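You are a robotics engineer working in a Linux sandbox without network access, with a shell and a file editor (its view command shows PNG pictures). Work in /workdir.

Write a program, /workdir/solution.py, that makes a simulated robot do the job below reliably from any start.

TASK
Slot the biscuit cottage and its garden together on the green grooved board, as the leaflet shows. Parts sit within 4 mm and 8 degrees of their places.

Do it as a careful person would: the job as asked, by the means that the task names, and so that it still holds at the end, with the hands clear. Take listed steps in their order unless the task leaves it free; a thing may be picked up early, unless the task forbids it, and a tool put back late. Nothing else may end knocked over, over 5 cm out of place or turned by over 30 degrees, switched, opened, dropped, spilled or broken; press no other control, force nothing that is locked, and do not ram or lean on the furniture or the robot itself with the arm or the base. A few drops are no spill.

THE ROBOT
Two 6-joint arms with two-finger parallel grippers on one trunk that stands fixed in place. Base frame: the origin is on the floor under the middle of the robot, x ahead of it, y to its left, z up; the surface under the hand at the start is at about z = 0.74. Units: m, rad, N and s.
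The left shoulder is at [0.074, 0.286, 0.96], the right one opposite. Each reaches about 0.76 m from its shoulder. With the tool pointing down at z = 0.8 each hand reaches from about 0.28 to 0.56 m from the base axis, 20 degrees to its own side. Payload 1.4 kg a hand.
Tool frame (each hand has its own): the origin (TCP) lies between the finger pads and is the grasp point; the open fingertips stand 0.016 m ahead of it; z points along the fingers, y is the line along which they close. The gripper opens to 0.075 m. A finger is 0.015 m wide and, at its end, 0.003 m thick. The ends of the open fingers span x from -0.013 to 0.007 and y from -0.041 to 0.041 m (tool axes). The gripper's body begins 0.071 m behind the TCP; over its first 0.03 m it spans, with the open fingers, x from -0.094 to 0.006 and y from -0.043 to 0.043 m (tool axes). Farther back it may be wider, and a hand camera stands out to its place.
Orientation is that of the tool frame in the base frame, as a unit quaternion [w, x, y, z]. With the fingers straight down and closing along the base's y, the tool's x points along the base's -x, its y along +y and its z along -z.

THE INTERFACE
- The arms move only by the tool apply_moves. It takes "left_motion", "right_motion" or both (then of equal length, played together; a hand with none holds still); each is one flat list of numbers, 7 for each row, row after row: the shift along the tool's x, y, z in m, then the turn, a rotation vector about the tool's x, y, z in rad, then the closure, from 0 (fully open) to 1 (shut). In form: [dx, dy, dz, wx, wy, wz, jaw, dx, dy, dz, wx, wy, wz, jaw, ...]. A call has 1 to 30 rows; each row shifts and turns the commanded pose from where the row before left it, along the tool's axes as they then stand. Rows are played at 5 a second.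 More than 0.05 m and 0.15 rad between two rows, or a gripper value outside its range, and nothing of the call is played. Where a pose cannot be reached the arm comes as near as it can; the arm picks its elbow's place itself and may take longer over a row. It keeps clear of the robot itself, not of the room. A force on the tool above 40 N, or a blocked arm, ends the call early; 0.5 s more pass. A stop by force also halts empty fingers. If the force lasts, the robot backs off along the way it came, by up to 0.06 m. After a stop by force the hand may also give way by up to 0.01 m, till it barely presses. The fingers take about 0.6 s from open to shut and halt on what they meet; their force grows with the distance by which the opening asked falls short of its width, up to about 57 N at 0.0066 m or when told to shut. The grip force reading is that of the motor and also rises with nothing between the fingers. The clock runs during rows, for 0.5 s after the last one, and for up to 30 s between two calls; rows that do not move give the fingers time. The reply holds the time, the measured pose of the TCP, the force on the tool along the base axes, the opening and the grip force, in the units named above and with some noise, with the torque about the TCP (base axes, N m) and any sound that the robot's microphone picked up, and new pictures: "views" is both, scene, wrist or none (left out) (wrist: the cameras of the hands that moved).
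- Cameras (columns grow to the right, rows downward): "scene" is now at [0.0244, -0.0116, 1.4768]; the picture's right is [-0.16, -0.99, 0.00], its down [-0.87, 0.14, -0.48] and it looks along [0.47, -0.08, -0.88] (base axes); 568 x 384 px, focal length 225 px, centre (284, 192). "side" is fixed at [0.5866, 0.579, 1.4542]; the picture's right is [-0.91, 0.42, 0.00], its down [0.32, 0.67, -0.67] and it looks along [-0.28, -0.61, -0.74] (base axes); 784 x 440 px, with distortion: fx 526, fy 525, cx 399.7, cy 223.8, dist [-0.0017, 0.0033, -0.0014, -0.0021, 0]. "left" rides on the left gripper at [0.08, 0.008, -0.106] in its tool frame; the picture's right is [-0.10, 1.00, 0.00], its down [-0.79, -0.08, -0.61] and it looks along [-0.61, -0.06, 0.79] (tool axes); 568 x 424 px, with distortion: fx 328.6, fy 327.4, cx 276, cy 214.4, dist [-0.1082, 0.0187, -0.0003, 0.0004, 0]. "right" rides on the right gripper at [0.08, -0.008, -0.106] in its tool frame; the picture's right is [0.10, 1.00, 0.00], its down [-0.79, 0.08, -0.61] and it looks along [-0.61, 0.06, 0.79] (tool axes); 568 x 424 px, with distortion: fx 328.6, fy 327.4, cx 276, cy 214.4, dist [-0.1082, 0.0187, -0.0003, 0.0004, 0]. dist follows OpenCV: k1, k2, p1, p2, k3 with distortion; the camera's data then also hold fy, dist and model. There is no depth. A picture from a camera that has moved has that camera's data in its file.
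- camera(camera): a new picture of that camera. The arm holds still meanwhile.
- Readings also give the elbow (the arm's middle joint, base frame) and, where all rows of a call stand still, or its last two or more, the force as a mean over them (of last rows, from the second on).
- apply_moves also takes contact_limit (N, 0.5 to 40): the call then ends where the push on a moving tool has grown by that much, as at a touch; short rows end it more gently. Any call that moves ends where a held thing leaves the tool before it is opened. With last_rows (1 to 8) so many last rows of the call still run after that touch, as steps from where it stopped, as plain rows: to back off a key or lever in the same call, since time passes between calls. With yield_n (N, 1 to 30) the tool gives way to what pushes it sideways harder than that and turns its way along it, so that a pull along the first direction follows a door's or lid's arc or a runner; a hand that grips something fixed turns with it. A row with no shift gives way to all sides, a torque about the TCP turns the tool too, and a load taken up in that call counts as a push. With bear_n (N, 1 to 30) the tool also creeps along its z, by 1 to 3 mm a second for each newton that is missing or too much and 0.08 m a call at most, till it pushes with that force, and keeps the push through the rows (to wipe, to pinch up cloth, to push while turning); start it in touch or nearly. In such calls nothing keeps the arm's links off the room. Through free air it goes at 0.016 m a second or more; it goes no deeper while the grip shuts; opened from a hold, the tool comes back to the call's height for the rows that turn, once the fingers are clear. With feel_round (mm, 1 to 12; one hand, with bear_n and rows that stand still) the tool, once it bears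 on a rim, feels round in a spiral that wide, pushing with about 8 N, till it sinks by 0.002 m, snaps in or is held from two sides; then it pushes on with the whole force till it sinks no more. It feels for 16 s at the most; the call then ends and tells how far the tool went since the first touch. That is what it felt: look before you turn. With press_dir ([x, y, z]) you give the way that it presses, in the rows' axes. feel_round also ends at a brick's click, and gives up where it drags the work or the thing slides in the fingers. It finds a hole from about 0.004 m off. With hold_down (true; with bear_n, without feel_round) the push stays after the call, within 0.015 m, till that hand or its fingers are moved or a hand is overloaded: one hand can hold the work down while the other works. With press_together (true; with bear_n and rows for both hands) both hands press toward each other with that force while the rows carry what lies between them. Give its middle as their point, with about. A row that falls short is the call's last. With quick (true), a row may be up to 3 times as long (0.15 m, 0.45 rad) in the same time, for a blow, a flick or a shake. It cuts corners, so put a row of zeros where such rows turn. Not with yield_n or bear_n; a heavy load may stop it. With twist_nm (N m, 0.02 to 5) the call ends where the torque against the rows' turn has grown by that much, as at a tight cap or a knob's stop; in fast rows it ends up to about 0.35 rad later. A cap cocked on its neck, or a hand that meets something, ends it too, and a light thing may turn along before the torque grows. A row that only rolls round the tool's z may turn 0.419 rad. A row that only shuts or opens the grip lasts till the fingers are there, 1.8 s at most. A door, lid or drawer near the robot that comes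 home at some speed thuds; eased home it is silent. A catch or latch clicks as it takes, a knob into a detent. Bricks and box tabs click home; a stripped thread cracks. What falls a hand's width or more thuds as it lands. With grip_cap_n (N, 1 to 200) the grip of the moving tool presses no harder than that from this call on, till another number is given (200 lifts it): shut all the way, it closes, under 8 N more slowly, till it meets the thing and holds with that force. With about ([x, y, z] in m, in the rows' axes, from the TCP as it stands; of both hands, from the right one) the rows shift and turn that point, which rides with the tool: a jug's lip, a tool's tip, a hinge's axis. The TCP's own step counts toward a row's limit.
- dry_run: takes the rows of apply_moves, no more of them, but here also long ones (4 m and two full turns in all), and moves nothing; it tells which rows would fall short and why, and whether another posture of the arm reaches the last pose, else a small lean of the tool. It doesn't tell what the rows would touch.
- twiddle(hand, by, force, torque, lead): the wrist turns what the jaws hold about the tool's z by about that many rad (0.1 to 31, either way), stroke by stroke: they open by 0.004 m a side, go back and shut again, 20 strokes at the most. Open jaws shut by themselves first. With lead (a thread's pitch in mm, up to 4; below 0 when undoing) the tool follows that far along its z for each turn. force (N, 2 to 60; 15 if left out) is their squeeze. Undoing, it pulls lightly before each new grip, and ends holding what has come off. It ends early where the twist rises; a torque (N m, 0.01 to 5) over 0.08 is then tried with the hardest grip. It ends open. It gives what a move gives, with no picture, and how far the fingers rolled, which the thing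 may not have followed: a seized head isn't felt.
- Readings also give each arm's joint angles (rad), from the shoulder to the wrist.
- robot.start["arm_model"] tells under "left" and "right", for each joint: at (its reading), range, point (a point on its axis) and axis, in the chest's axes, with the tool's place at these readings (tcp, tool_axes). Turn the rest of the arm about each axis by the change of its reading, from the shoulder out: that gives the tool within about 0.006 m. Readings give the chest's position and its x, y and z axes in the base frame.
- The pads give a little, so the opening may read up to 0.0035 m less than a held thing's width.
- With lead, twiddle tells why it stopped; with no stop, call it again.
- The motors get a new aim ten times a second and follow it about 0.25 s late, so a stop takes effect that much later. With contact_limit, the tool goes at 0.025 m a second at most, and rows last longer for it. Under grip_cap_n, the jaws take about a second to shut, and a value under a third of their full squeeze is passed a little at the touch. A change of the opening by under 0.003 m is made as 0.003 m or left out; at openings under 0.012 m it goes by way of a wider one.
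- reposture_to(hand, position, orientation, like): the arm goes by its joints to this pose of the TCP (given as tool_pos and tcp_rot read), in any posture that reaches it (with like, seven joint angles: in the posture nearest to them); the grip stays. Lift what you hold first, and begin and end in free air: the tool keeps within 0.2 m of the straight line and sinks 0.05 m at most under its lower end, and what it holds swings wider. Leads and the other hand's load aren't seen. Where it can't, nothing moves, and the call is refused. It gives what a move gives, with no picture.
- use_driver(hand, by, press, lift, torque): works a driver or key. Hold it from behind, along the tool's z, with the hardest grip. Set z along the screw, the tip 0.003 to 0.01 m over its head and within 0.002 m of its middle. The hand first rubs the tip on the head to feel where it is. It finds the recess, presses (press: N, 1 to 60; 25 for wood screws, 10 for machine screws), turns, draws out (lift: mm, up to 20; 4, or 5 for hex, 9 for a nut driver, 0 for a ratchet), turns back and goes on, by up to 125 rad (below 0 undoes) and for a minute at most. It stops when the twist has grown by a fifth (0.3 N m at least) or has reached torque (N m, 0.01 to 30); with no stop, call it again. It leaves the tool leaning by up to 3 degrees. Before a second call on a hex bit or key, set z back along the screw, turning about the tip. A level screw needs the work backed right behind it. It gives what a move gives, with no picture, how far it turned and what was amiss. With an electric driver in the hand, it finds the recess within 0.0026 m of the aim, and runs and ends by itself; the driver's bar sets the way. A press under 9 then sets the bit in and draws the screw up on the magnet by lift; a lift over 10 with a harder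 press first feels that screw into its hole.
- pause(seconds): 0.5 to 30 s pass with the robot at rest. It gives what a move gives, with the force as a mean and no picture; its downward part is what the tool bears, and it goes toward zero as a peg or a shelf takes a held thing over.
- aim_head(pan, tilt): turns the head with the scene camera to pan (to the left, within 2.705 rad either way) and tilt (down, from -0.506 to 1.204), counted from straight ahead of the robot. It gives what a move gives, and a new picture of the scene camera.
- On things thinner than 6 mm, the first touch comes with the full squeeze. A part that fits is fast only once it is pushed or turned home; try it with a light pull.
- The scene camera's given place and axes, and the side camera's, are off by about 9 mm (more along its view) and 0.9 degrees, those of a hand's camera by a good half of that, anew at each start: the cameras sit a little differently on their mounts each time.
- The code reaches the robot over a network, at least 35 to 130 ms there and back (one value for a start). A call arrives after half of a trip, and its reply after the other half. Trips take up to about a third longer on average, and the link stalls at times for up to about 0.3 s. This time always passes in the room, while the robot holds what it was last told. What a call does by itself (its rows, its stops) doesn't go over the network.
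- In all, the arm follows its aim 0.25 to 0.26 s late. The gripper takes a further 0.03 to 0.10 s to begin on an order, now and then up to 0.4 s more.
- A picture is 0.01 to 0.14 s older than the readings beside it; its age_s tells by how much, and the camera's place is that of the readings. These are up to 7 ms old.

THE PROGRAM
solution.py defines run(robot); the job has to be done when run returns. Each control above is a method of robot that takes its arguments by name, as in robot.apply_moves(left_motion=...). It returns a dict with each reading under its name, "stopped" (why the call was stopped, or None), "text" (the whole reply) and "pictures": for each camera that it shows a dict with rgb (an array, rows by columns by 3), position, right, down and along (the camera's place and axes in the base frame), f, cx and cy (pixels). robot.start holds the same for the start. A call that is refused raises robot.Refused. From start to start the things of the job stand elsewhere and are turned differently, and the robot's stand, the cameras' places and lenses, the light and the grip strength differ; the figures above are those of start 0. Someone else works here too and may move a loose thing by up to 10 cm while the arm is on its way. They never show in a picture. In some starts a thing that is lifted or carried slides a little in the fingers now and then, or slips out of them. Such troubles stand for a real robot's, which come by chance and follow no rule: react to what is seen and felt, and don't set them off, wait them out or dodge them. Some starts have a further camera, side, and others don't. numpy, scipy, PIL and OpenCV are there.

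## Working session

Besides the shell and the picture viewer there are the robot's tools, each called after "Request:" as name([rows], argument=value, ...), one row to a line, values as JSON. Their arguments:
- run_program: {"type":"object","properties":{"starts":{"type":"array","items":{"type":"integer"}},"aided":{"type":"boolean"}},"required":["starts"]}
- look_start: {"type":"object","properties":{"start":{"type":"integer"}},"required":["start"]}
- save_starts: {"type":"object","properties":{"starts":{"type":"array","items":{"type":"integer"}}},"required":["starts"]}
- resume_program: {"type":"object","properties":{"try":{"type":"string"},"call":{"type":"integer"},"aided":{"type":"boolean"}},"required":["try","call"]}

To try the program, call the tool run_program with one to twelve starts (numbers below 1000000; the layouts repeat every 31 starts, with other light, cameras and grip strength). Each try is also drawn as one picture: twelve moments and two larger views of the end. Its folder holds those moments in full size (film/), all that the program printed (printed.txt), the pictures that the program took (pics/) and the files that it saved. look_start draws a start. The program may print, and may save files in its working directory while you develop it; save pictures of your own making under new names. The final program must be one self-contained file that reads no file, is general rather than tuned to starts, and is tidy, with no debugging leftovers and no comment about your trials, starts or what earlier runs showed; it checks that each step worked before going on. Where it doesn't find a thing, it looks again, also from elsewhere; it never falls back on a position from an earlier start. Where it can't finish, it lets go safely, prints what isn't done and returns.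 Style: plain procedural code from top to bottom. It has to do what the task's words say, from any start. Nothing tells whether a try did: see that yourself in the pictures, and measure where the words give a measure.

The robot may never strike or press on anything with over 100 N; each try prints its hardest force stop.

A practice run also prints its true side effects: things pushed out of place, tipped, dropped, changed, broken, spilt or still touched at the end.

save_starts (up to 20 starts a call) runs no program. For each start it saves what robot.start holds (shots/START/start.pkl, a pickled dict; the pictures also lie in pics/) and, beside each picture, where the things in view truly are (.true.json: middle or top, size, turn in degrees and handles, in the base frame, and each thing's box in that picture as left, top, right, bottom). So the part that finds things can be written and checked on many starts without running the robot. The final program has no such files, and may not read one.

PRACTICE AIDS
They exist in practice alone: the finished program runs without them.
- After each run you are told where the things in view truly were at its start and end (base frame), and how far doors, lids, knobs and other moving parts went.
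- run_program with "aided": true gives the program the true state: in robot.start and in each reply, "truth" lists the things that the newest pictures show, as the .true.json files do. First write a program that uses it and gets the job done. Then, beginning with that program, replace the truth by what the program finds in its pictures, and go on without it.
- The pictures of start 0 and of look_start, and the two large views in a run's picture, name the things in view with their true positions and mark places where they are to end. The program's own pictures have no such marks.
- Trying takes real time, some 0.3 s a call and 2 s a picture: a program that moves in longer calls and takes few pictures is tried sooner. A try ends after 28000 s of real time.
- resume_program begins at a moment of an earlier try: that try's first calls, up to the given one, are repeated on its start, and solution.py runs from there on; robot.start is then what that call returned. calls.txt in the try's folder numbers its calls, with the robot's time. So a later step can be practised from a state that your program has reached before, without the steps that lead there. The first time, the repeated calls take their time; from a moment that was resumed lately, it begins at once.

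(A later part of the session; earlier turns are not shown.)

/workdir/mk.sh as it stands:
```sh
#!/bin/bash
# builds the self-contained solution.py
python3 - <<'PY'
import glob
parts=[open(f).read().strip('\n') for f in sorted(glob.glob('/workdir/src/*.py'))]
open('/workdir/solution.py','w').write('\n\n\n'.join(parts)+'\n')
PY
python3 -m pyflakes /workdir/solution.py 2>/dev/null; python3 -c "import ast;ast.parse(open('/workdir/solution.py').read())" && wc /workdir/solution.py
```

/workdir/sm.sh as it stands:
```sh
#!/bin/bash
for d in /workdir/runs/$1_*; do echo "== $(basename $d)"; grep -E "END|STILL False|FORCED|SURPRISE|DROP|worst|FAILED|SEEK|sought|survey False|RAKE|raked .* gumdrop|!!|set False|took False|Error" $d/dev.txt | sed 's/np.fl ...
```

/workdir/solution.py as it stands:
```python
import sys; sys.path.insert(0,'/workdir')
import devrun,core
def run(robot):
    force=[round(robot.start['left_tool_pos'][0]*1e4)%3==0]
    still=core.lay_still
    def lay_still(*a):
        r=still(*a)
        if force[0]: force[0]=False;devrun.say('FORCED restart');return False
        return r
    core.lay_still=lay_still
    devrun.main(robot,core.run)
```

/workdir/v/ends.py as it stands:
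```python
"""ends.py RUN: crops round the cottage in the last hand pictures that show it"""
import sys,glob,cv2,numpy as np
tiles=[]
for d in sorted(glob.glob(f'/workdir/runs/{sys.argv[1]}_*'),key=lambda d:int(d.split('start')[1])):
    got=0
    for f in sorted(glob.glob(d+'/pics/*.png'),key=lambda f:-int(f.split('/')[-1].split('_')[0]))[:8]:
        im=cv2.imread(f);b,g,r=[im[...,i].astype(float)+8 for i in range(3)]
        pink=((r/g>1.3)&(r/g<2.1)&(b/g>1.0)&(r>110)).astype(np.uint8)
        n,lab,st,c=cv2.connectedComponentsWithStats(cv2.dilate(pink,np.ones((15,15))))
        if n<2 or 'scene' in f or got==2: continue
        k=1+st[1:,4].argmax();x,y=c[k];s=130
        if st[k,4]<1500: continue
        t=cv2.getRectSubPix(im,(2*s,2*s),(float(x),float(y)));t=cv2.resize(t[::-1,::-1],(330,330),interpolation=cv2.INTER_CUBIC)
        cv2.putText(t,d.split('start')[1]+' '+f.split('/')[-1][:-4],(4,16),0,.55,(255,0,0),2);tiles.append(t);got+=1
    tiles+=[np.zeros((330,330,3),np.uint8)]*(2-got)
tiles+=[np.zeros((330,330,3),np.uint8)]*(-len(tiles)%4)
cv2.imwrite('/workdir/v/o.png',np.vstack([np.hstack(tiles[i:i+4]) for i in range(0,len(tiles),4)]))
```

Request:
run_program(starts=[320,321,322,323,324,325,326,327,328,347])

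```text
start 320: the program ran to its end; ended at 1196 s after 677 calls; force stops 0; side effects: none; picture: runs/085_start320/film.png
truly, at the start (base frame, m): grooved board middle [0.494, -0.01, 0.747], turned -84.0 degrees; wall biscuit middle [0.554, 0.233, 0.778], turned -88.0 degrees; wall biscuit middle [0.512, 0.231, 0.778], turned -88.0 degrees; gable biscuit middle [0.638, 0.235, 0.807], turned -88.0 degrees; gable biscuit middle [0.596, 0.234, 0.807], turned -88.0 degrees; cleft tree biscuit middle [0.465, -0.343, 0.784], turned -95.0 degrees; pointed tree biscuit middle [0.518, -0.256, 0.793], turned -95.0 degrees; frog biscuit middle [0.473, -0.252, 0.775], turned -95.0 degrees; toadstool biscuit middle [0.42, -0.339, 0.772], turned -95.0 degrees; fence biscuit middle [0.375, -0.335, 0.767], turned -95.0 degrees; fence biscuit middle [0.384, -0.243, 0.767], turned -95.0 degrees; fence biscuit middle [0.33, -0.331, 0.767], turned -95.0 degrees; fence biscuit middle [0.339, -0.239, 0.767], turned -95.0 degrees; gate biscuit middle [0.429, -0.248, 0.771], turned -95.0 degrees; roof biscuit middle [0.42, 0.29, 0.744], turned -113.0 degrees; roof biscuit middle [0.322, 0.192, 0.744], turned -90.0 degrees
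truly, at the end (base frame, m): grooved board middle [0.459, -0.014, 0.747], turned -85.0 degrees; wall biscuit middle [0.487, 0.07, 0.775], turned -175.0 degrees; wall biscuit middle [0.494, -0.002, 0.775], turned -175.0 degrees; gable biscuit middle [0.455, 0.031, 0.804], turned -85.0 degrees; gable biscuit middle [0.525, 0.038, 0.804], turned -85.0 degrees; cleft tree biscuit middle [0.522, -0.091, 0.781], turned -85.0 degrees; pointed tree biscuit middle [0.521, -0.091, 0.79], turned 5.0 degrees; frog biscuit middle [0.43, -0.079, 0.772], turned -85.0 degrees; toadstool biscuit middle [0.399, 0.066, 0.769], turned -84.0 degrees; fence biscuit middle [0.407, 0.113, 0.764], turned 5.0 degrees; fence biscuit middle [0.374, -0.095, 0.764], turned -85.0 degrees; fence biscuit middle [0.432, -0.149, 0.764], turned -175.0 degrees; fence biscuit middle [0.361, 0.049, 0.764], turned -85.0 degrees; gate biscuit middle [0.367, -0.023, 0.768], turned -85.0 degrees; roof biscuit middle [0.487, 0.072, 0.825], turned 6.0 degrees; roof biscuit middle [0.494, -0.004, 0.825], turned -174.0 degrees

start 321: the program ran to its end; ended at 1585 s after 958 calls; force stops 0; side effects: none; picture: runs/085_start321/film.png
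truly, at the start (base frame, m): grooved board middle [0.507, -0.049, 0.747], turned -96.0 degrees; wall biscuit middle [0.547, 0.207, 0.778], turned -84.0 degrees; wall biscuit middle [0.505, 0.203, 0.778], turned -84.0 degrees; gable biscuit middle [0.63, 0.216, 0.807], turned -84.0 degrees; gable biscuit middle [0.588, 0.212, 0.807], turned -84.0 degrees; cleft tree biscuit middle [0.538, -0.384, 0.784], turned -90.0 degrees; pointed tree biscuit middle [0.583, -0.292, 0.793], turned -90.0 degrees; frog biscuit middle [0.538, -0.292, 0.775], turned -90.0 degrees; toadstool biscuit middle [0.493, -0.384, 0.772], turned -90.0 degrees; fence biscuit middle [0.448, -0.383, 0.767], turned -90.0 degrees; fence biscuit middle [0.448, -0.291, 0.767], turned -90.0 degrees; fence biscuit middle [0.403, -0.383, 0.767], turned -90.0 degrees; fence biscuit middle [0.403, -0.291, 0.767], turned -90.0 degrees; gate biscuit middle [0.493, -0.292, 0.771], turned -90.0 degrees; roof biscuit middle [0.419, 0.197, 0.744], turned -75.0 degrees; roof biscuit middle [0.312, 0.12, 0.744], turned -78.0 degrees
truly, at the end (base frame, m): grooved board middle [0.474, -0.044, 0.747], turned -96.0 degrees; wall biscuit middle [0.518, 0.032, 0.775], turned 174.0 degrees; wall biscuit middle [0.51, -0.039, 0.775], turned 174.0 degrees; gable biscuit middle [0.479, 0.0, 0.804], turned -96.0 degrees; gable biscuit middle [0.549, -0.008, 0.804], turned -96.0 degrees; cleft tree biscuit middle [0.521, -0.131, 0.781], turned -96.0 degrees; pointed tree biscuit middle [0.521, -0.131, 0.79], turned -6.0 degrees; frog biscuit middle [0.433, -0.103, 0.772], turned -96.0 degrees; toadstool biscuit middle [0.43, 0.045, 0.769], turned -95.0 degrees; fence biscuit middle [0.448, 0.091, 0.764], turned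 -6.0 degrees; fence biscuit middle [0.422, -0.172, 0.764], turned -6.0 degrees; fence biscuit middle [0.376, -0.107, 0.764], turned -96.0 degrees; fence biscuit middle [0.39, 0.037, 0.764], turned -96.0 degrees; gate biscuit middle [0.383, -0.036, 0.768], turned -96.0 degrees; roof biscuit middle [0.518, 0.034, 0.824], turned -6.0 degrees; roof biscuit middle [0.51, -0.042, 0.824], turned 174.0 degrees

start 322: the program ran to its end; ended at 1552 s after 819 calls; force stops 0; side effects: none; picture: runs/085_start322/film.png
truly, at the start (base frame, m): grooved board middle [0.383, -0.037, 0.747], turned -169.0 degrees; wall biscuit middle [0.478, 0.223, 0.778], turned -89.0 degrees; wall biscuit middle [0.436, 0.222, 0.778], turned -89.0 degrees; gable biscuit middle [0.562, 0.224, 0.807], turned -89.0 degrees; gable biscuit middle [0.52, 0.223, 0.807], turned -89.0 degrees; cleft tree biscuit middle [0.492, -0.357, 0.784], turned -85.0 degrees; pointed tree biscuit middle [0.529, -0.261, 0.793], turned -85.0 degrees; frog biscuit middle [0.484, -0.265, 0.775], turned -85.0 degrees; toadstool biscuit middle [0.448, -0.361, 0.772], turned -85.0 degrees; fence biscuit middle [0.403, -0.365, 0.767], turned -85.0 degrees; fence biscuit middle [0.394, -0.273, 0.767], turned -85.0 degrees; fence biscuit middle [0.358, -0.369, 0.767], turned -85.0 degrees; fence biscuit middle [0.35, -0.277, 0.767], turned -85.0 degrees; gate biscuit middle [0.439, -0.269, 0.771], turned -85.0 degrees; roof biscuit middle [0.359, 0.231, 0.744], turned -82.0 degrees; roof biscuit middle [0.256, 0.208, 0.744], turned -82.0 degrees
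truly, at the end (base frame, m): grooved board middle [0.406, -0.09, 0.747], turned -176.0 degrees; wall biscuit middle [0.417, -0.125, 0.775], turned -86.0 degrees; wall biscuit middle [0.489, -0.119, 0.775], turned -86.0 degrees; gable biscuit middle [0.45, -0.087, 0.804], turned -176.0 degrees; gable biscuit middle [0.455, -0.157, 0.804], turned -176.0 degrees; cleft tree biscuit middle [0.328, -0.15, 0.781], turned -176.0 degrees; pointed tree biscuit middle [0.328, -0.15, 0.79], turned -86.0 degrees; frog biscuit middle [0.342, -0.059, 0.772], turned 4.0 degrees; toadstool biscuit middle [0.487, -0.031, 0.769], turned 4.0 degrees; fence biscuit middle [0.271, -0.058, 0.764], turned -86.0 degrees; fence biscuit middle [0.472, 0.007, 0.764], turned 4.0 degrees; fence biscuit middle [0.328, -0.003, 0.764], turned 4.0 degrees; fence biscuit middle [0.535, -0.041, 0.764], turned -86.0 degrees; gate biscuit middle [0.399, 0.002, 0.768], turned 4.0 degrees; roof biscuit middle [0.415, -0.125, 0.824], turned -86.0 degrees; roof biscuit middle [0.49, -0.119, 0.824], turned -86.0 degrees

start 323: the program ran to its end; ended at 1294 s after 751 calls; force stops 0; side effects: none; picture: runs/085_start323/film.png
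truly, at the start (base frame, m): grooved board middle [0.46, -0.053, 0.747], turned -98.0 degrees; wall biscuit middle [0.545, 0.203, 0.778], turned -92.0 degrees; wall biscuit middle [0.503, 0.204, 0.778], turned -92.0 degrees; gable biscuit middle [0.629, 0.2, 0.807], turned -92.0 degrees; gable biscuit middle [0.587, 0.201, 0.807], turned -92.0 degrees; cleft tree biscuit middle [0.578, -0.404, 0.784], turned -80.0 degrees; pointed tree biscuit middle [0.606, -0.306, 0.793], turned -80.0 degrees; frog biscuit middle [0.562, -0.313, 0.775], turned -80.0 degrees; toadstool biscuit middle [0.533, -0.412, 0.772], turned -80.0 degrees; fence biscuit middle [0.489, -0.419, 0.767], turned -80.0 degrees; fence biscuit middle [0.473, -0.329, 0.767], turned -80.0 degrees; fence biscuit middle [0.445, -0.427, 0.767], turned -80.0 degrees; fence biscuit middle [0.429, -0.336, 0.767], turned -80.0 degrees; gate biscuit middle [0.518, -0.321, 0.771], turned -80.0 degrees; roof biscuit middle [0.42, 0.224, 0.744], turned -74.0 degrees; roof biscuit middle [0.33, 0.198, 0.744], turned -91.0 degrees
truly, at the end (base frame, m): grooved board middle [0.461, -0.052, 0.747], turned -97.0 degrees; wall biscuit middle [0.507, 0.024, 0.775], turned 172.0 degrees; wall biscuit middle [0.497, -0.048, 0.775], turned 172.0 degrees; gable biscuit middle [0.468, -0.007, 0.804], turned -98.0 degrees; gable biscuit middle [0.537, -0.017, 0.804], turned -98.0 degrees; cleft tree biscuit middle [0.505, -0.14, 0.781], turned -97.0 degrees; pointed tree biscuit middle [0.505, -0.14, 0.79], turned -7.0 degrees; frog biscuit middle [0.419, -0.109, 0.772], turned -98.0 degrees; toadstool biscuit middle [0.42, 0.039, 0.769], turned -98.0 degrees; fence biscuit middle [0.361, -0.112, 0.764], turned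 -97.0 degrees; fence biscuit middle [0.379, 0.031, 0.764], turned -98.0 degrees; fence biscuit middle [0.405, -0.178, 0.764], turned -8.0 degrees; fence biscuit middle [0.439, 0.084, 0.764], turned -8.0 degrees; gate biscuit middle [0.37, -0.04, 0.768], turned -97.0 degrees; roof biscuit middle [0.507, 0.026, 0.825], turned -8.0 degrees; roof biscuit middle [0.498, -0.05, 0.825], turned 172.0 degrees

start 324: the program ran to its end; ended at 1242 s after 698 calls; force stops 0; side effects: none; picture: runs/085_start324/film.png
truly, at the start (base frame, m): grooved board middle [0.456, -0.052, 0.747], turned -98.0 degrees; wall biscuit middle [0.519, 0.203, 0.778], turned -89.0 degrees; wall biscuit middle [0.477, 0.203, 0.778], turned -89.0 degrees; gable biscuit middle [0.603, 0.204, 0.807], turned -89.0 degrees; gable biscuit middle [0.561, 0.204, 0.807], turned -89.0 degrees; cleft tree biscuit middle [0.537, -0.375, 0.784], turned -92.0 degrees; pointed tree biscuit middle [0.584, -0.284, 0.793], turned -92.0 degrees; frog biscuit middle [0.539, -0.283, 0.775], turned -92.0 degrees; toadstool biscuit middle [0.492, -0.374, 0.772], turned -92.0 degrees; fence biscuit middle [0.447, -0.372, 0.767], turned -92.0 degrees; fence biscuit middle [0.449, -0.28, 0.767], turned -92.0 degrees; fence biscuit middle [0.402, -0.371, 0.767], turned -92.0 degrees; fence biscuit middle [0.404, -0.279, 0.767], turned -92.0 degrees; gate biscuit middle [0.494, -0.282, 0.771], turned -92.0 degrees; roof biscuit middle [0.406, 0.202, 0.744], turned -96.0 degrees; roof biscuit middle [0.307, 0.192, 0.744], turned -83.0 degrees
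truly, at the end (base frame, m): grooved board middle [0.456, -0.051, 0.747], turned -98.0 degrees; wall biscuit middle [0.501, 0.024, 0.775], turned 172.0 degrees; wall biscuit middle [0.491, -0.047, 0.775], turned 172.0 degrees; gable biscuit middle [0.461, -0.007, 0.804], turned -98.0 degrees; gable biscuit middle [0.531, -0.017, 0.804], turned -98.0 degrees; cleft tree biscuit middle [0.499, -0.14, 0.781], turned -98.0 degrees; pointed tree biscuit middle [0.498, -0.14, 0.79], turned -8.0 degrees; frog biscuit middle [0.412, -0.107, 0.772], turned -98.0 degrees; toadstool biscuit middle [0.415, 0.04, 0.769], turned -98.0 degrees; fence biscuit middle [0.434, 0.085, 0.764], turned -8.0 degrees; fence biscuit middle [0.354, -0.11, 0.764], turned -98.0 degrees; fence biscuit middle [0.397, -0.177, 0.764], turned -8.0 degrees; fence biscuit middle [0.374, 0.032, 0.764], turned -98.0 degrees; gate biscuit middle [0.364, -0.039, 0.768], turned -98.0 degrees; roof biscuit middle [0.501, 0.026, 0.825], turned 172.0 degrees; roof biscuit middle [0.491, -0.05, 0.825], turned 172.0 degrees

start 325: the program ran to its end; ended at 1418 s after 851 calls; force stops 0; side effects: none; picture: runs/085_start325/film.png
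truly, at the start (base frame, m): grooved board middle [0.37, -0.053, 0.747], turned -88.0 degrees; wall biscuit middle [0.444, 0.222, 0.778], turned -80.0 degrees; wall biscuit middle [0.402, 0.215, 0.778], turned -80.0 degrees; gable biscuit middle [0.527, 0.237, 0.807], turned -80.0 degrees; gable biscuit middle [0.485, 0.23, 0.807], turned -80.0 degrees; cleft tree biscuit middle [0.458, -0.362, 0.784], turned -86.0 degrees; pointed tree biscuit middle [0.497, -0.267, 0.793], turned -86.0 degrees; frog biscuit middle [0.452, -0.27, 0.775], turned -86.0 degrees; toadstool biscuit middle [0.414, -0.365, 0.772], turned -86.0 degrees; fence biscuit middle [0.369, -0.368, 0.767], turned -86.0 degrees; fence biscuit middle [0.363, -0.276, 0.767], turned -86.0 degrees; fence biscuit middle [0.324, -0.371, 0.767], turned -86.0 degrees; fence biscuit middle [0.318, -0.279, 0.767], turned -86.0 degrees; gate biscuit middle [0.407, -0.273, 0.771], turned -86.0 degrees; roof biscuit middle [0.316, 0.237, 0.744], turned -100.0 degrees; roof biscuit middle [0.227, 0.234, 0.744], turned -87.0 degrees
truly, at the end (base frame, m): grooved board middle [0.37, -0.052, 0.747], turned -87.0 degrees; wall biscuit middle [0.402, 0.03, 0.775], turned -178.0 degrees; wall biscuit middle [0.405, -0.042, 0.775], turned -178.0 degrees; gable biscuit middle [0.438, -0.005, 0.804], turned -88.0 degrees; gable biscuit middle [0.368, -0.007, 0.804], turned -88.0 degrees; cleft tree biscuit middle [0.428, -0.132, 0.781], turned -87.0 degrees; pointed tree biscuit middle [0.428, -0.132, 0.79], turned 3.0 degrees; frog biscuit middle [0.337, -0.117, 0.772], turned -87.0 degrees; toadstool biscuit middle [0.313, 0.031, 0.769], turned -88.0 degrees; fence biscuit middle [0.275, 0.016, 0.764], turned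 -88.0 degrees; fence biscuit middle [0.336, -0.186, 0.764], turned 2.0 degrees; fence biscuit middle [0.281, -0.128, 0.764], turned -88.0 degrees; fence biscuit middle [0.324, 0.078, 0.764], turned 2.0 degrees; gate biscuit middle [0.278, -0.056, 0.768], turned 92.0 degrees; roof biscuit middle [0.405, -0.044, 0.825], turned -178.0 degrees; roof biscuit middle [0.402, 0.032, 0.825], turned -178.0 degrees

start 326: the program ran to its end; ended at 1072 s after 614 calls; force stops 0; side effects: none; picture: runs/085_start326/film.png
truly, at the start (base frame, m): grooved board middle [0.472, 0.006, 0.747], turned -89.0 degrees; wall biscuit middle [0.545, 0.26, 0.778], turned -84.0 degrees; wall biscuit middle [0.503, 0.256, 0.778], turned -84.0 degrees; gable biscuit middle [0.629, 0.269, 0.807], turned -84.0 degrees; gable biscuit middle [0.587, 0.265, 0.807], turned -84.0 degrees; cleft tree biscuit middle [0.555, -0.314, 0.784], turned -89.0 degrees; pointed tree biscuit middle [0.599, -0.222, 0.793], turned -89.0 degrees; frog biscuit middle [0.554, -0.222, 0.775], turned -89.0 degrees; toadstool biscuit middle [0.51, -0.315, 0.772], turned -89.0 degrees; fence biscuit middle [0.465, -0.316, 0.767], turned -89.0 degrees; fence biscuit middle [0.464, -0.224, 0.767], turned -89.0 degrees; fence biscuit middle [0.42, -0.316, 0.767], turned -89.0 degrees; fence biscuit middle [0.419, -0.224, 0.767], turned -89.0 degrees; gate biscuit middle [0.509, -0.223, 0.771], turned -89.0 degrees; roof biscuit middle [0.416, 0.259, 0.744], turned -89.0 degrees; roof biscuit middle [0.318, 0.256, 0.744], turned -87.0 degrees
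truly, at the end (base frame, m): grooved board middle [0.472, 0.006, 0.747], turned -89.0 degrees; wall biscuit middle [0.505, 0.088, 0.775], turned -179.0 degrees; wall biscuit middle [0.507, 0.016, 0.775], turned -179.0 degrees; gable biscuit middle [0.471, 0.051, 0.804], turned -89.0 degrees; gable biscuit middle [0.541, 0.053, 0.804], turned -89.0 degrees; cleft tree biscuit middle [0.528, -0.074, 0.781], turned -89.0 degrees; pointed tree biscuit middle [0.528, -0.074, 0.79], turned 1.0 degrees; frog biscuit middle [0.438, -0.057, 0.772], turned -89.0 degrees; toadstool biscuit middle [0.417, 0.09, 0.769], turned -89.0 degrees; fence biscuit middle [0.429, 0.138, 0.764], turned 1.0 degrees; fence biscuit middle [0.433, -0.126, 0.764], turned 1.0 degrees; fence biscuit middle [0.381, -0.068, 0.764], turned -89.0 degrees; fence biscuit middle [0.379, 0.076, 0.764], turned -89.0 degrees; gate biscuit middle [0.38, 0.004, 0.768], turned -89.0 degrees; roof biscuit middle [0.506, 0.09, 0.825], turned -178.0 degrees; roof biscuit middle [0.507, 0.014, 0.825], turned 2.0 degrees

start 327: the program ran to its end; ended at 1076 s after 620 calls; force stops 0; side effects: none; picture: runs/085_start327/film.png
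truly, at the start (base frame, m): grooved board middle [0.481, 0.004, 0.747], turned -92.0 degrees; wall biscuit middle [0.603, 0.276, 0.778], turned -92.0 degrees; wall biscuit middle [0.561, 0.277, 0.778], turned -92.0 degrees; gable biscuit middle [0.687, 0.273, 0.807], turned -92.0 degrees; gable biscuit middle [0.645, 0.274, 0.807], turned -92.0 degrees; cleft tree biscuit middle [0.594, -0.346, 0.784], turned -99.0 degrees; pointed tree biscuit middle [0.653, -0.262, 0.793], turned -99.0 degrees; frog biscuit middle [0.608, -0.255, 0.775], turned -99.0 degrees; toadstool biscuit middle [0.549, -0.339, 0.772], turned -99.0 degrees; fence biscuit middle [0.505, -0.332, 0.767], turned -99.0 degrees; fence biscuit middle [0.519, -0.241, 0.767], turned -99.0 degrees; fence biscuit middle [0.46, -0.325, 0.767], turned -99.0 degrees; fence biscuit middle [0.475, -0.234, 0.767], turned -99.0 degrees; gate biscuit middle [0.564, -0.248, 0.771], turned -99.0 degrees; roof biscuit middle [0.474, 0.274, 0.744], turned -89.0 degrees; roof biscuit middle [0.363, 0.286, 0.744], turned -74.0 degrees
truly, at the end (base frame, m): grooved board middle [0.481, 0.004, 0.747], turned -92.0 degrees; wall biscuit middle [0.518, 0.083, 0.775], turned 178.0 degrees; wall biscuit middle [0.516, 0.012, 0.775], turned 178.0 degrees; gable biscuit middle [0.482, 0.049, 0.804], turned -92.0 degrees; gable biscuit middle [0.552, 0.046, 0.804], turned -92.0 degrees; cleft tree biscuit middle [0.533, -0.079, 0.781], turned -92.0 degrees; pointed tree biscuit middle [0.533, -0.079, 0.79], turned -2.0 degrees; frog biscuit middle [0.444, -0.057, 0.772], turned -92.0 degrees; toadstool biscuit middle [0.43, 0.09, 0.769], turned -92.0 degrees; fence biscuit middle [0.445, 0.137, 0.764], turned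 -2.0 degrees; fence biscuit middle [0.387, -0.065, 0.764], turned -92.0 degrees; fence biscuit middle [0.436, -0.127, 0.764], turned -2.0 degrees; fence biscuit middle [0.391, 0.079, 0.764], turned -92.0 degrees; gate biscuit middle [0.389, 0.007, 0.768], turned -92.0 degrees; roof biscuit middle [0.518, 0.085, 0.824], turned 178.0 degrees; roof biscuit middle [0.516, 0.009, 0.824], turned -2.0 degrees

start 328: the program ran to its end; ended at 1293 s after 690 calls; force stops 0; side effects: none; picture: runs/085_start328/film.png
truly, at the start (base frame, m): grooved board middle [0.521, 0.039, 0.747], turned 4.0 degrees; wall biscuit middle [0.589, 0.27, 0.778], turned -92.0 degrees; wall biscuit middle [0.547, 0.272, 0.778], turned -92.0 degrees; gable biscuit middle [0.673, 0.268, 0.807], turned -92.0 degrees; gable biscuit middle [0.631, 0.269, 0.807], turned -92.0 degrees; cleft tree biscuit middle [0.62, -0.353, 0.784], turned -94.0 degrees; pointed tree biscuit middle [0.672, -0.265, 0.793], turned -94.0 degrees; frog biscuit middle [0.627, -0.261, 0.775], turned -94.0 degrees; toadstool biscuit middle [0.575, -0.35, 0.772], turned -94.0 degrees; fence biscuit middle [0.53, -0.346, 0.767], turned -94.0 degrees; fence biscuit middle [0.537, -0.254, 0.767], turned -94.0 degrees; fence biscuit middle [0.485, -0.343, 0.767], turned -94.0 degrees; fence biscuit middle [0.492, -0.251, 0.767], turned -94.0 degrees; gate biscuit middle [0.582, -0.258, 0.771], turned -94.0 degrees; roof biscuit middle [0.46, 0.281, 0.744], turned -81.0 degrees; roof biscuit middle [0.371, 0.241, 0.744], turned -97.0 degrees
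truly, at the end (base frame, m): grooved board middle [0.5, 0.042, 0.747], turned 9.0 degrees; wall biscuit middle [0.485, 0.075, 0.775], turned -81.0 degrees; wall biscuit middle [0.414, 0.064, 0.775], turned -81.0 degrees; gable biscuit middle [0.444, 0.104, 0.804], turned -171.0 degrees; gable biscuit middle [0.455, 0.035, 0.804], turned -171.0 degrees; cleft tree biscuit middle [0.572, 0.109, 0.781], turned 9.0 degrees; pointed tree biscuit middle [0.572, 0.11, 0.79], turned -80.0 degrees; frog biscuit middle [0.566, 0.017, 0.772], turned 9.0 degrees; toadstool biscuit middle [0.423, -0.024, 0.769], turned 9.0 degrees; fence biscuit middle [0.375, -0.018, 0.764], turned 99.0 degrees; fence biscuit middle [0.442, -0.06, 0.764], turned 9.0 degrees; fence biscuit middle [0.584, -0.038, 0.764], turned 9.0 degrees; fence biscuit middle [0.636, 0.024, 0.764], turned -81.0 degrees; gate biscuit middle [0.514, -0.049, 0.768], turned 9.0 degrees; roof biscuit middle [0.412, 0.064, 0.824], turned 99.0 degrees; roof biscuit middle [0.487, 0.076, 0.824], turned -81.0 degrees

start 347: the program ran to its end; ended at 1395 s after 774 calls; force stops 0; side effects: none; picture: runs/085_start347/film.png
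truly, at the start (base frame, m): grooved board middle [0.387, -0.078, 0.747], turned 95.0 degrees; wall biscuit middle [0.543, 0.194, 0.778], turned -92.0 degrees; wall biscuit middle [0.501, 0.195, 0.778], turned -92.0 degrees; gable biscuit middle [0.627, 0.191, 0.807], turned -92.0 degrees; gable biscuit middle [0.585, 0.192, 0.807], turned -92.0 degrees; cleft tree biscuit middle [0.553, -0.415, 0.784], turned -97.0 degrees; pointed tree biscuit middle [0.608, -0.329, 0.793], turned -97.0 degrees; frog biscuit middle [0.564, -0.323, 0.775], turned -97.0 degrees; toadstool biscuit middle [0.508, -0.41, 0.772], turned -97.0 degrees; fence biscuit middle [0.464, -0.405, 0.767], turned -97.0 degrees; fence biscuit middle [0.474, -0.313, 0.767], turned -97.0 degrees; fence biscuit middle [0.419, -0.399, 0.767], turned -97.0 degrees; fence biscuit middle [0.429, -0.308, 0.767], turned -97.0 degrees; gate biscuit middle [0.519, -0.318, 0.771], turned -97.0 degrees; roof biscuit middle [0.412, 0.216, 0.744], turned -83.0 degrees; roof biscuit middle [0.319, 0.239, 0.744], turned -89.0 degrees
truly, at the end (base frame, m): grooved board middle [0.427, -0.07, 0.747], turned 96.0 degrees; wall biscuit middle [0.392, -0.083, 0.775], turned -174.0 degrees; wall biscuit middle [0.4, -0.154, 0.775], turned -174.0 degrees; gable biscuit middle [0.431, -0.115, 0.804], turned -84.0 degrees; gable biscuit middle [0.361, -0.123, 0.804], turned -84.0 degrees; cleft tree biscuit middle [0.363, 0.005, 0.781], turned -84.0 degrees; pointed tree biscuit middle [0.363, 0.005, 0.79], turned 6.0 degrees; frog biscuit middle [0.455, -0.006, 0.772], turned -84.0 degrees; toadstool biscuit middle [0.488, -0.15, 0.769], turned -84.0 degrees; fence biscuit middle [0.48, -0.197, 0.764], turned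 -174.0 degrees; fence biscuit middle [0.525, -0.133, 0.764], turned 96.0 degrees; fence biscuit middle [0.511, 0.01, 0.764], turned -84.0 degrees; fence biscuit middle [0.453, 0.065, 0.764], turned 6.0 degrees; gate biscuit middle [0.518, -0.062, 0.768], turned -84.0 degrees; roof biscuit middle [0.392, -0.081, 0.825], turned -174.0 degrees; roof biscuit middle [0.401, -0.157, 0.824], turned -174.0 degrees
```

```bash
cd /workdir && ./sm.sh 085 20 | cut -c1-110; python3 v/ends.py 085
```

```text
== 085_start320
 115 FORCED restart
 412 RAKE board [487.9 -6.9 740. ] [ -0. 0. -84.5] way [-1. -0.1] 40.0 call 165
1353 END t 1195.6 cpu 168 open {}
1353 worst (((0.9948364684257173), (0.7489471914577136)), 'roof 1')
== 085_start321
 322 RAKE board [500.1 -48. 740. ] [ -0. 0. -95.6] way [-1. 0.1] 40.0 call 132
1030 RAKE gumdrop 1 [ 469.4 -470. 740. ] [-0. -0. -0.] way [-1. 0.09] 150.0 call 526
1071 raked True gumdrop 1 [ 321.2 -459.9 740. ] [-0. 0. -0.]
1405 set False fence 1 misfit [23.3 0.4] pre 9.7/1.6/1 call 713 t 1212.2
1528 set False fence 1 misfit [24.4 1.2] pre 9.1/4.7/0 call 775 t 1307.5
1644 set False fence 1 misfit [21.6 0.5] pre 10.2/1.3/1 call 846 t 1394.9
1854 END t 1585.2 cpu 250 open {}
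1854 worst (((1.0784363802408958), (0.06901790338352153)), 'gumdrop 2')
== 085_start322
 82 SEEK board [375. -28. 740.] call 12
 101 sought True board [358. -84. 740.]
 150 STILL False call 35
 795 RAKE board [358.3 -83.4 740. ] [ -0.1 -0. -168. ] way [-0.98 -0.21] 40.0 call 332
1316 RAKE gumdrop 1 [ 567.2 -472.1 740. ] [-0. 0. -0.] way [-0.98 0.17] 150.0 call 569
1357 raked True gumdrop 1 [ 421.6 -447.8 740. ] [-0. -0. 0.]
1731 RAKE board [323.3 -91.7 740. ] [ -0.3 0. -167.5] way [0.98 0.22] 80.0 call 653
2116 END t 1551.5 cpu 543 open {}
2116 worst (((1.0298151127770272), (0.6811108966919841)), 'fence 3')
== 085_start323
1402 took False 0.0748 0.1 call 686
1566 END t 1294.2 cpu 168 open {}
1566 worst (((2.198749316803928), (1.2490332717911763)), 'gable 3')
== 085_start324
 117 FORCED restart
1445 END t 1242.2 cpu 167 open {}
1445 worst (((2.0662748837858977), (0.4082775138631602)), 'gumdrop 1')
== 085_start325
 453 !! call 212 apply_moves stopped in row 5 (left hand): the held thing left the tool; the commanded pose is
 453 set False gable 3 misfit [237.7 7.2] pre call 212 t 372.0
 580 SURPRISE 38 share 0.83 [ 4.6 5.9 -3.4] [ 2.3 -3.7 -0.7]
 687 RAKE roof 2 [211. 236.3 740. ] [-0. -0. 93.1] way [1. 0.05] 80.0 call 351
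 918 set False toadstool 6 misfit [21.7 3.8] pre 6.2/1.9/1 call 469 t 771.2
1014 set False toadstool 6 misfit [19. 4.] pre 14.8/2.0/0 call 512 t 826.2
1130 set False toadstool 6 misfit [22.4 4.7] pre 5.2/2.0/1 4.7/1.4/1 call 571 t 890.6
1761 END t 1417.7 cpu 249 open {}
1761 worst (((1.137019361034304), (0.2748977781160077)), 'gumdrop 2')
== 085_start326
 533 took False 0.075 0.0 call 246
 537 SURPRISE 129 share 0.0 [-29.4 1.4 5.4] [ 0.1 -0.2 0.1]
 537 SURPRISE 63 share 0.0 [-29.3 1.5 5.3] [-0.1 -0.5 0.2]
 538 took False 0.075 0.0 call 248
1244 END t 1072.4 cpu 134 open {}
1244 worst (((1.3743731066935898), (0.44890436881327106)), 'gumdrop 2')
== 085_start327
 75 SEEK board [486. 8. 740.] call 6
 128 sought True board [482. 9. 740.]
1228 END t 1076.1 cpu 146 open {}
1228 worst (((1.3301686889491344), (1.2095545381050523)), 'gable 3')
== 085_start328
 116 FORCED restart
 159 SEEK board [526. 52. 740.] call 32
 177 sought True board [527. 50. 740.]
 280 RAKE board [526.3 50. 740. ] [0. 0. 5.] way [-1. -0.09] 80.0 call 73
1419 RAKE board [451.1 42.6 740. ] [0. 0.2 6.2] way [0.99 0.11] 53.6 call 663
1487 END t 1292.8 cpu 228 open {}
1487 worst (((1.159031186162446), (0.23942371220401773)), 'gumdrop 1')
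== 085_start347
 123 FORCED restart
 553 RAKE board [391.3 -78.8 740. ] [ 0. 0. 95.4] way [1. 0.09] 40.0 call 228
1597 END t 1395.2 cpu 177 open {}
1597 worst (((1.1630181910967163), (1.0831512427568069)), 'roof 2')
```

```bash
cd /workdir && n=$(grep -n "took False" runs/085_start326/dev.txt | head -1 | cut -d: -f1); sed -n "$((n-4)),$((n+22))p" runs/085_start326/dev.txt | sed 's/  */ /g' | cut -c1-140
```

```text
 523 TAKE roof 1 right edge-42 at [-10. 0. 16.] tilt 0 cost 0.9 to board [-10. 36.] call 243
 527 travel left True [0.315 0.332 1.152] lead [ 2.7 -0.9 -1.9] [0.1 0.1 0.2] call 244
 531 travel right True [0.31 0.244 0.792] lead [3. 0.8 4.8] [-0.1 0.3 -0.2] call 245
 533 pic 61 right roof 1 0.57 rel 44.0 own [-31.7 24.4 -0. ] [-0. 0. -0.7] 
 533 took False 0.075 0.0 call 246
 533 TAKE roof 1 right edge-21 at [-19. 0. 17.] tilt 0 cost 1.4 to board [-10. 36.] call 246
 536 travel right True [0.287 0.2 0.786] lead [1.2 1.1 3.7] [-0.1 0.5 -0.3] call 247
 537 SURPRISE 129 share 0.0 [-29.4 1.4 5.4] [ 0.1 -0.2 0.1]
 537 SURPRISE 63 share 0.0 [-29.3 1.5 5.3] [-0.1 -0.5 0.2]
 538 pic 62 right roof 1 0.98 rel 28.2 own [-30.3 2.7 0. ] [ 0. -0. 0.1] 
 538 took False 0.075 0.0 call 248
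 539 TAKE roof 1 left edge-49 at [-11. 0. 15.] tilt 0 cost 1.2 to board [-10. 36.] call 248
 544 travel right True [ 0.315 -0.316 1.157] lead [ 3.3 2.2 -0.1] [0.1 0.3 0.2] call 249
 548 travel left True [0.286 0.204 0.788] lead [ 0.4 -1. 3.1] [-0. -0.2 -0.2] call 251
 548 pic 63 left roof 1 0.99 rel 1.9 own [-0.5 -1.8 -0. ] [ 0. 0. -0.4] 
 548 reach True [-1.3 0.5 -4.9] [-0.5 0.2 0.1] call 252
 550 reach True [ 2.2 -0.1 1. ] [-0.2 -0.1 -0.3] call 253
 550 reach True [-1.3 -0. -0. ] [ 0. -0.1 0.1] call 254
 553 squeezed 56.6 9.3
 554 reach True [ 1.1 -1.6 1.2] [ 0.1 0.1 -0.3] call 257
 554 took True 0.0566 9.4 call 257
 566 travel left True [ 0.488 -0.011 0.857] lead [ 2. -1.4 1.3] [-0.3 0. 0.1] call 259
 569 watch right False dist 551.0
 572 pic 64 left board 0.78 rel 2.1 own [-0.3 0. 0. ] [-0. -0. 0.1] 
 572 pic 64 left roof 1 0.71 rel 2.2 own [ 1.9 0.2 -0.5] [ 0.5 -0.3 -0.2] 
 575 pic 65 left board 0.83 rel 0.6 own [-0. -0.2 0. ] [-0. 0. 0.1] 
 576 pic 66 left board 0.83 rel 0.4 own [ 0. -0.1 0. ] [-0. -0. 0.1] 
```

View /workdir/v/o.png

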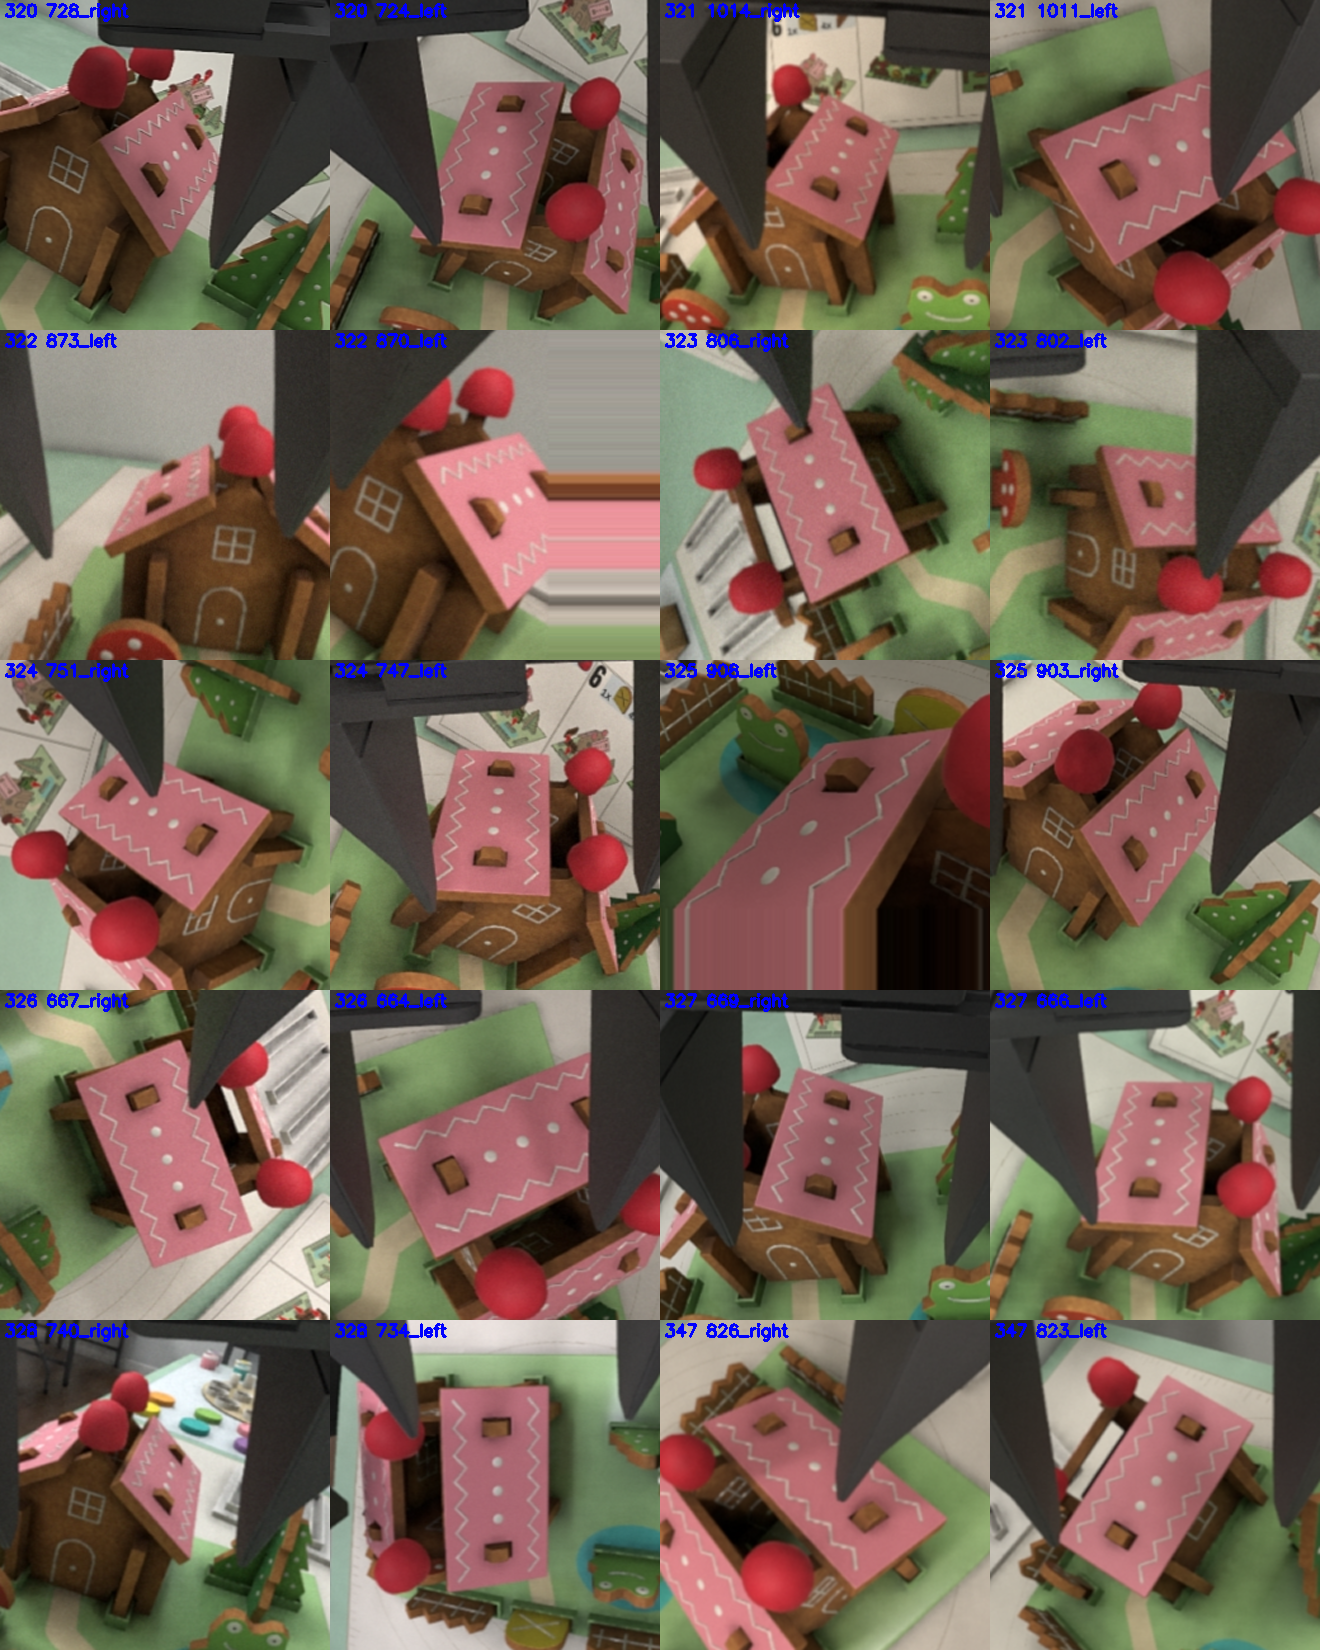

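```bash
cd /workdir && ./mk.sh && cp solution.py final_v20.py; grep -n -i -E "trial|start [0-9]|earlier run|debug|todo|truth" solution.py; awk 'length>125' solution.py | wc -l
```

```text
  2301  15199 116849 /workdir/solution.py
1
```

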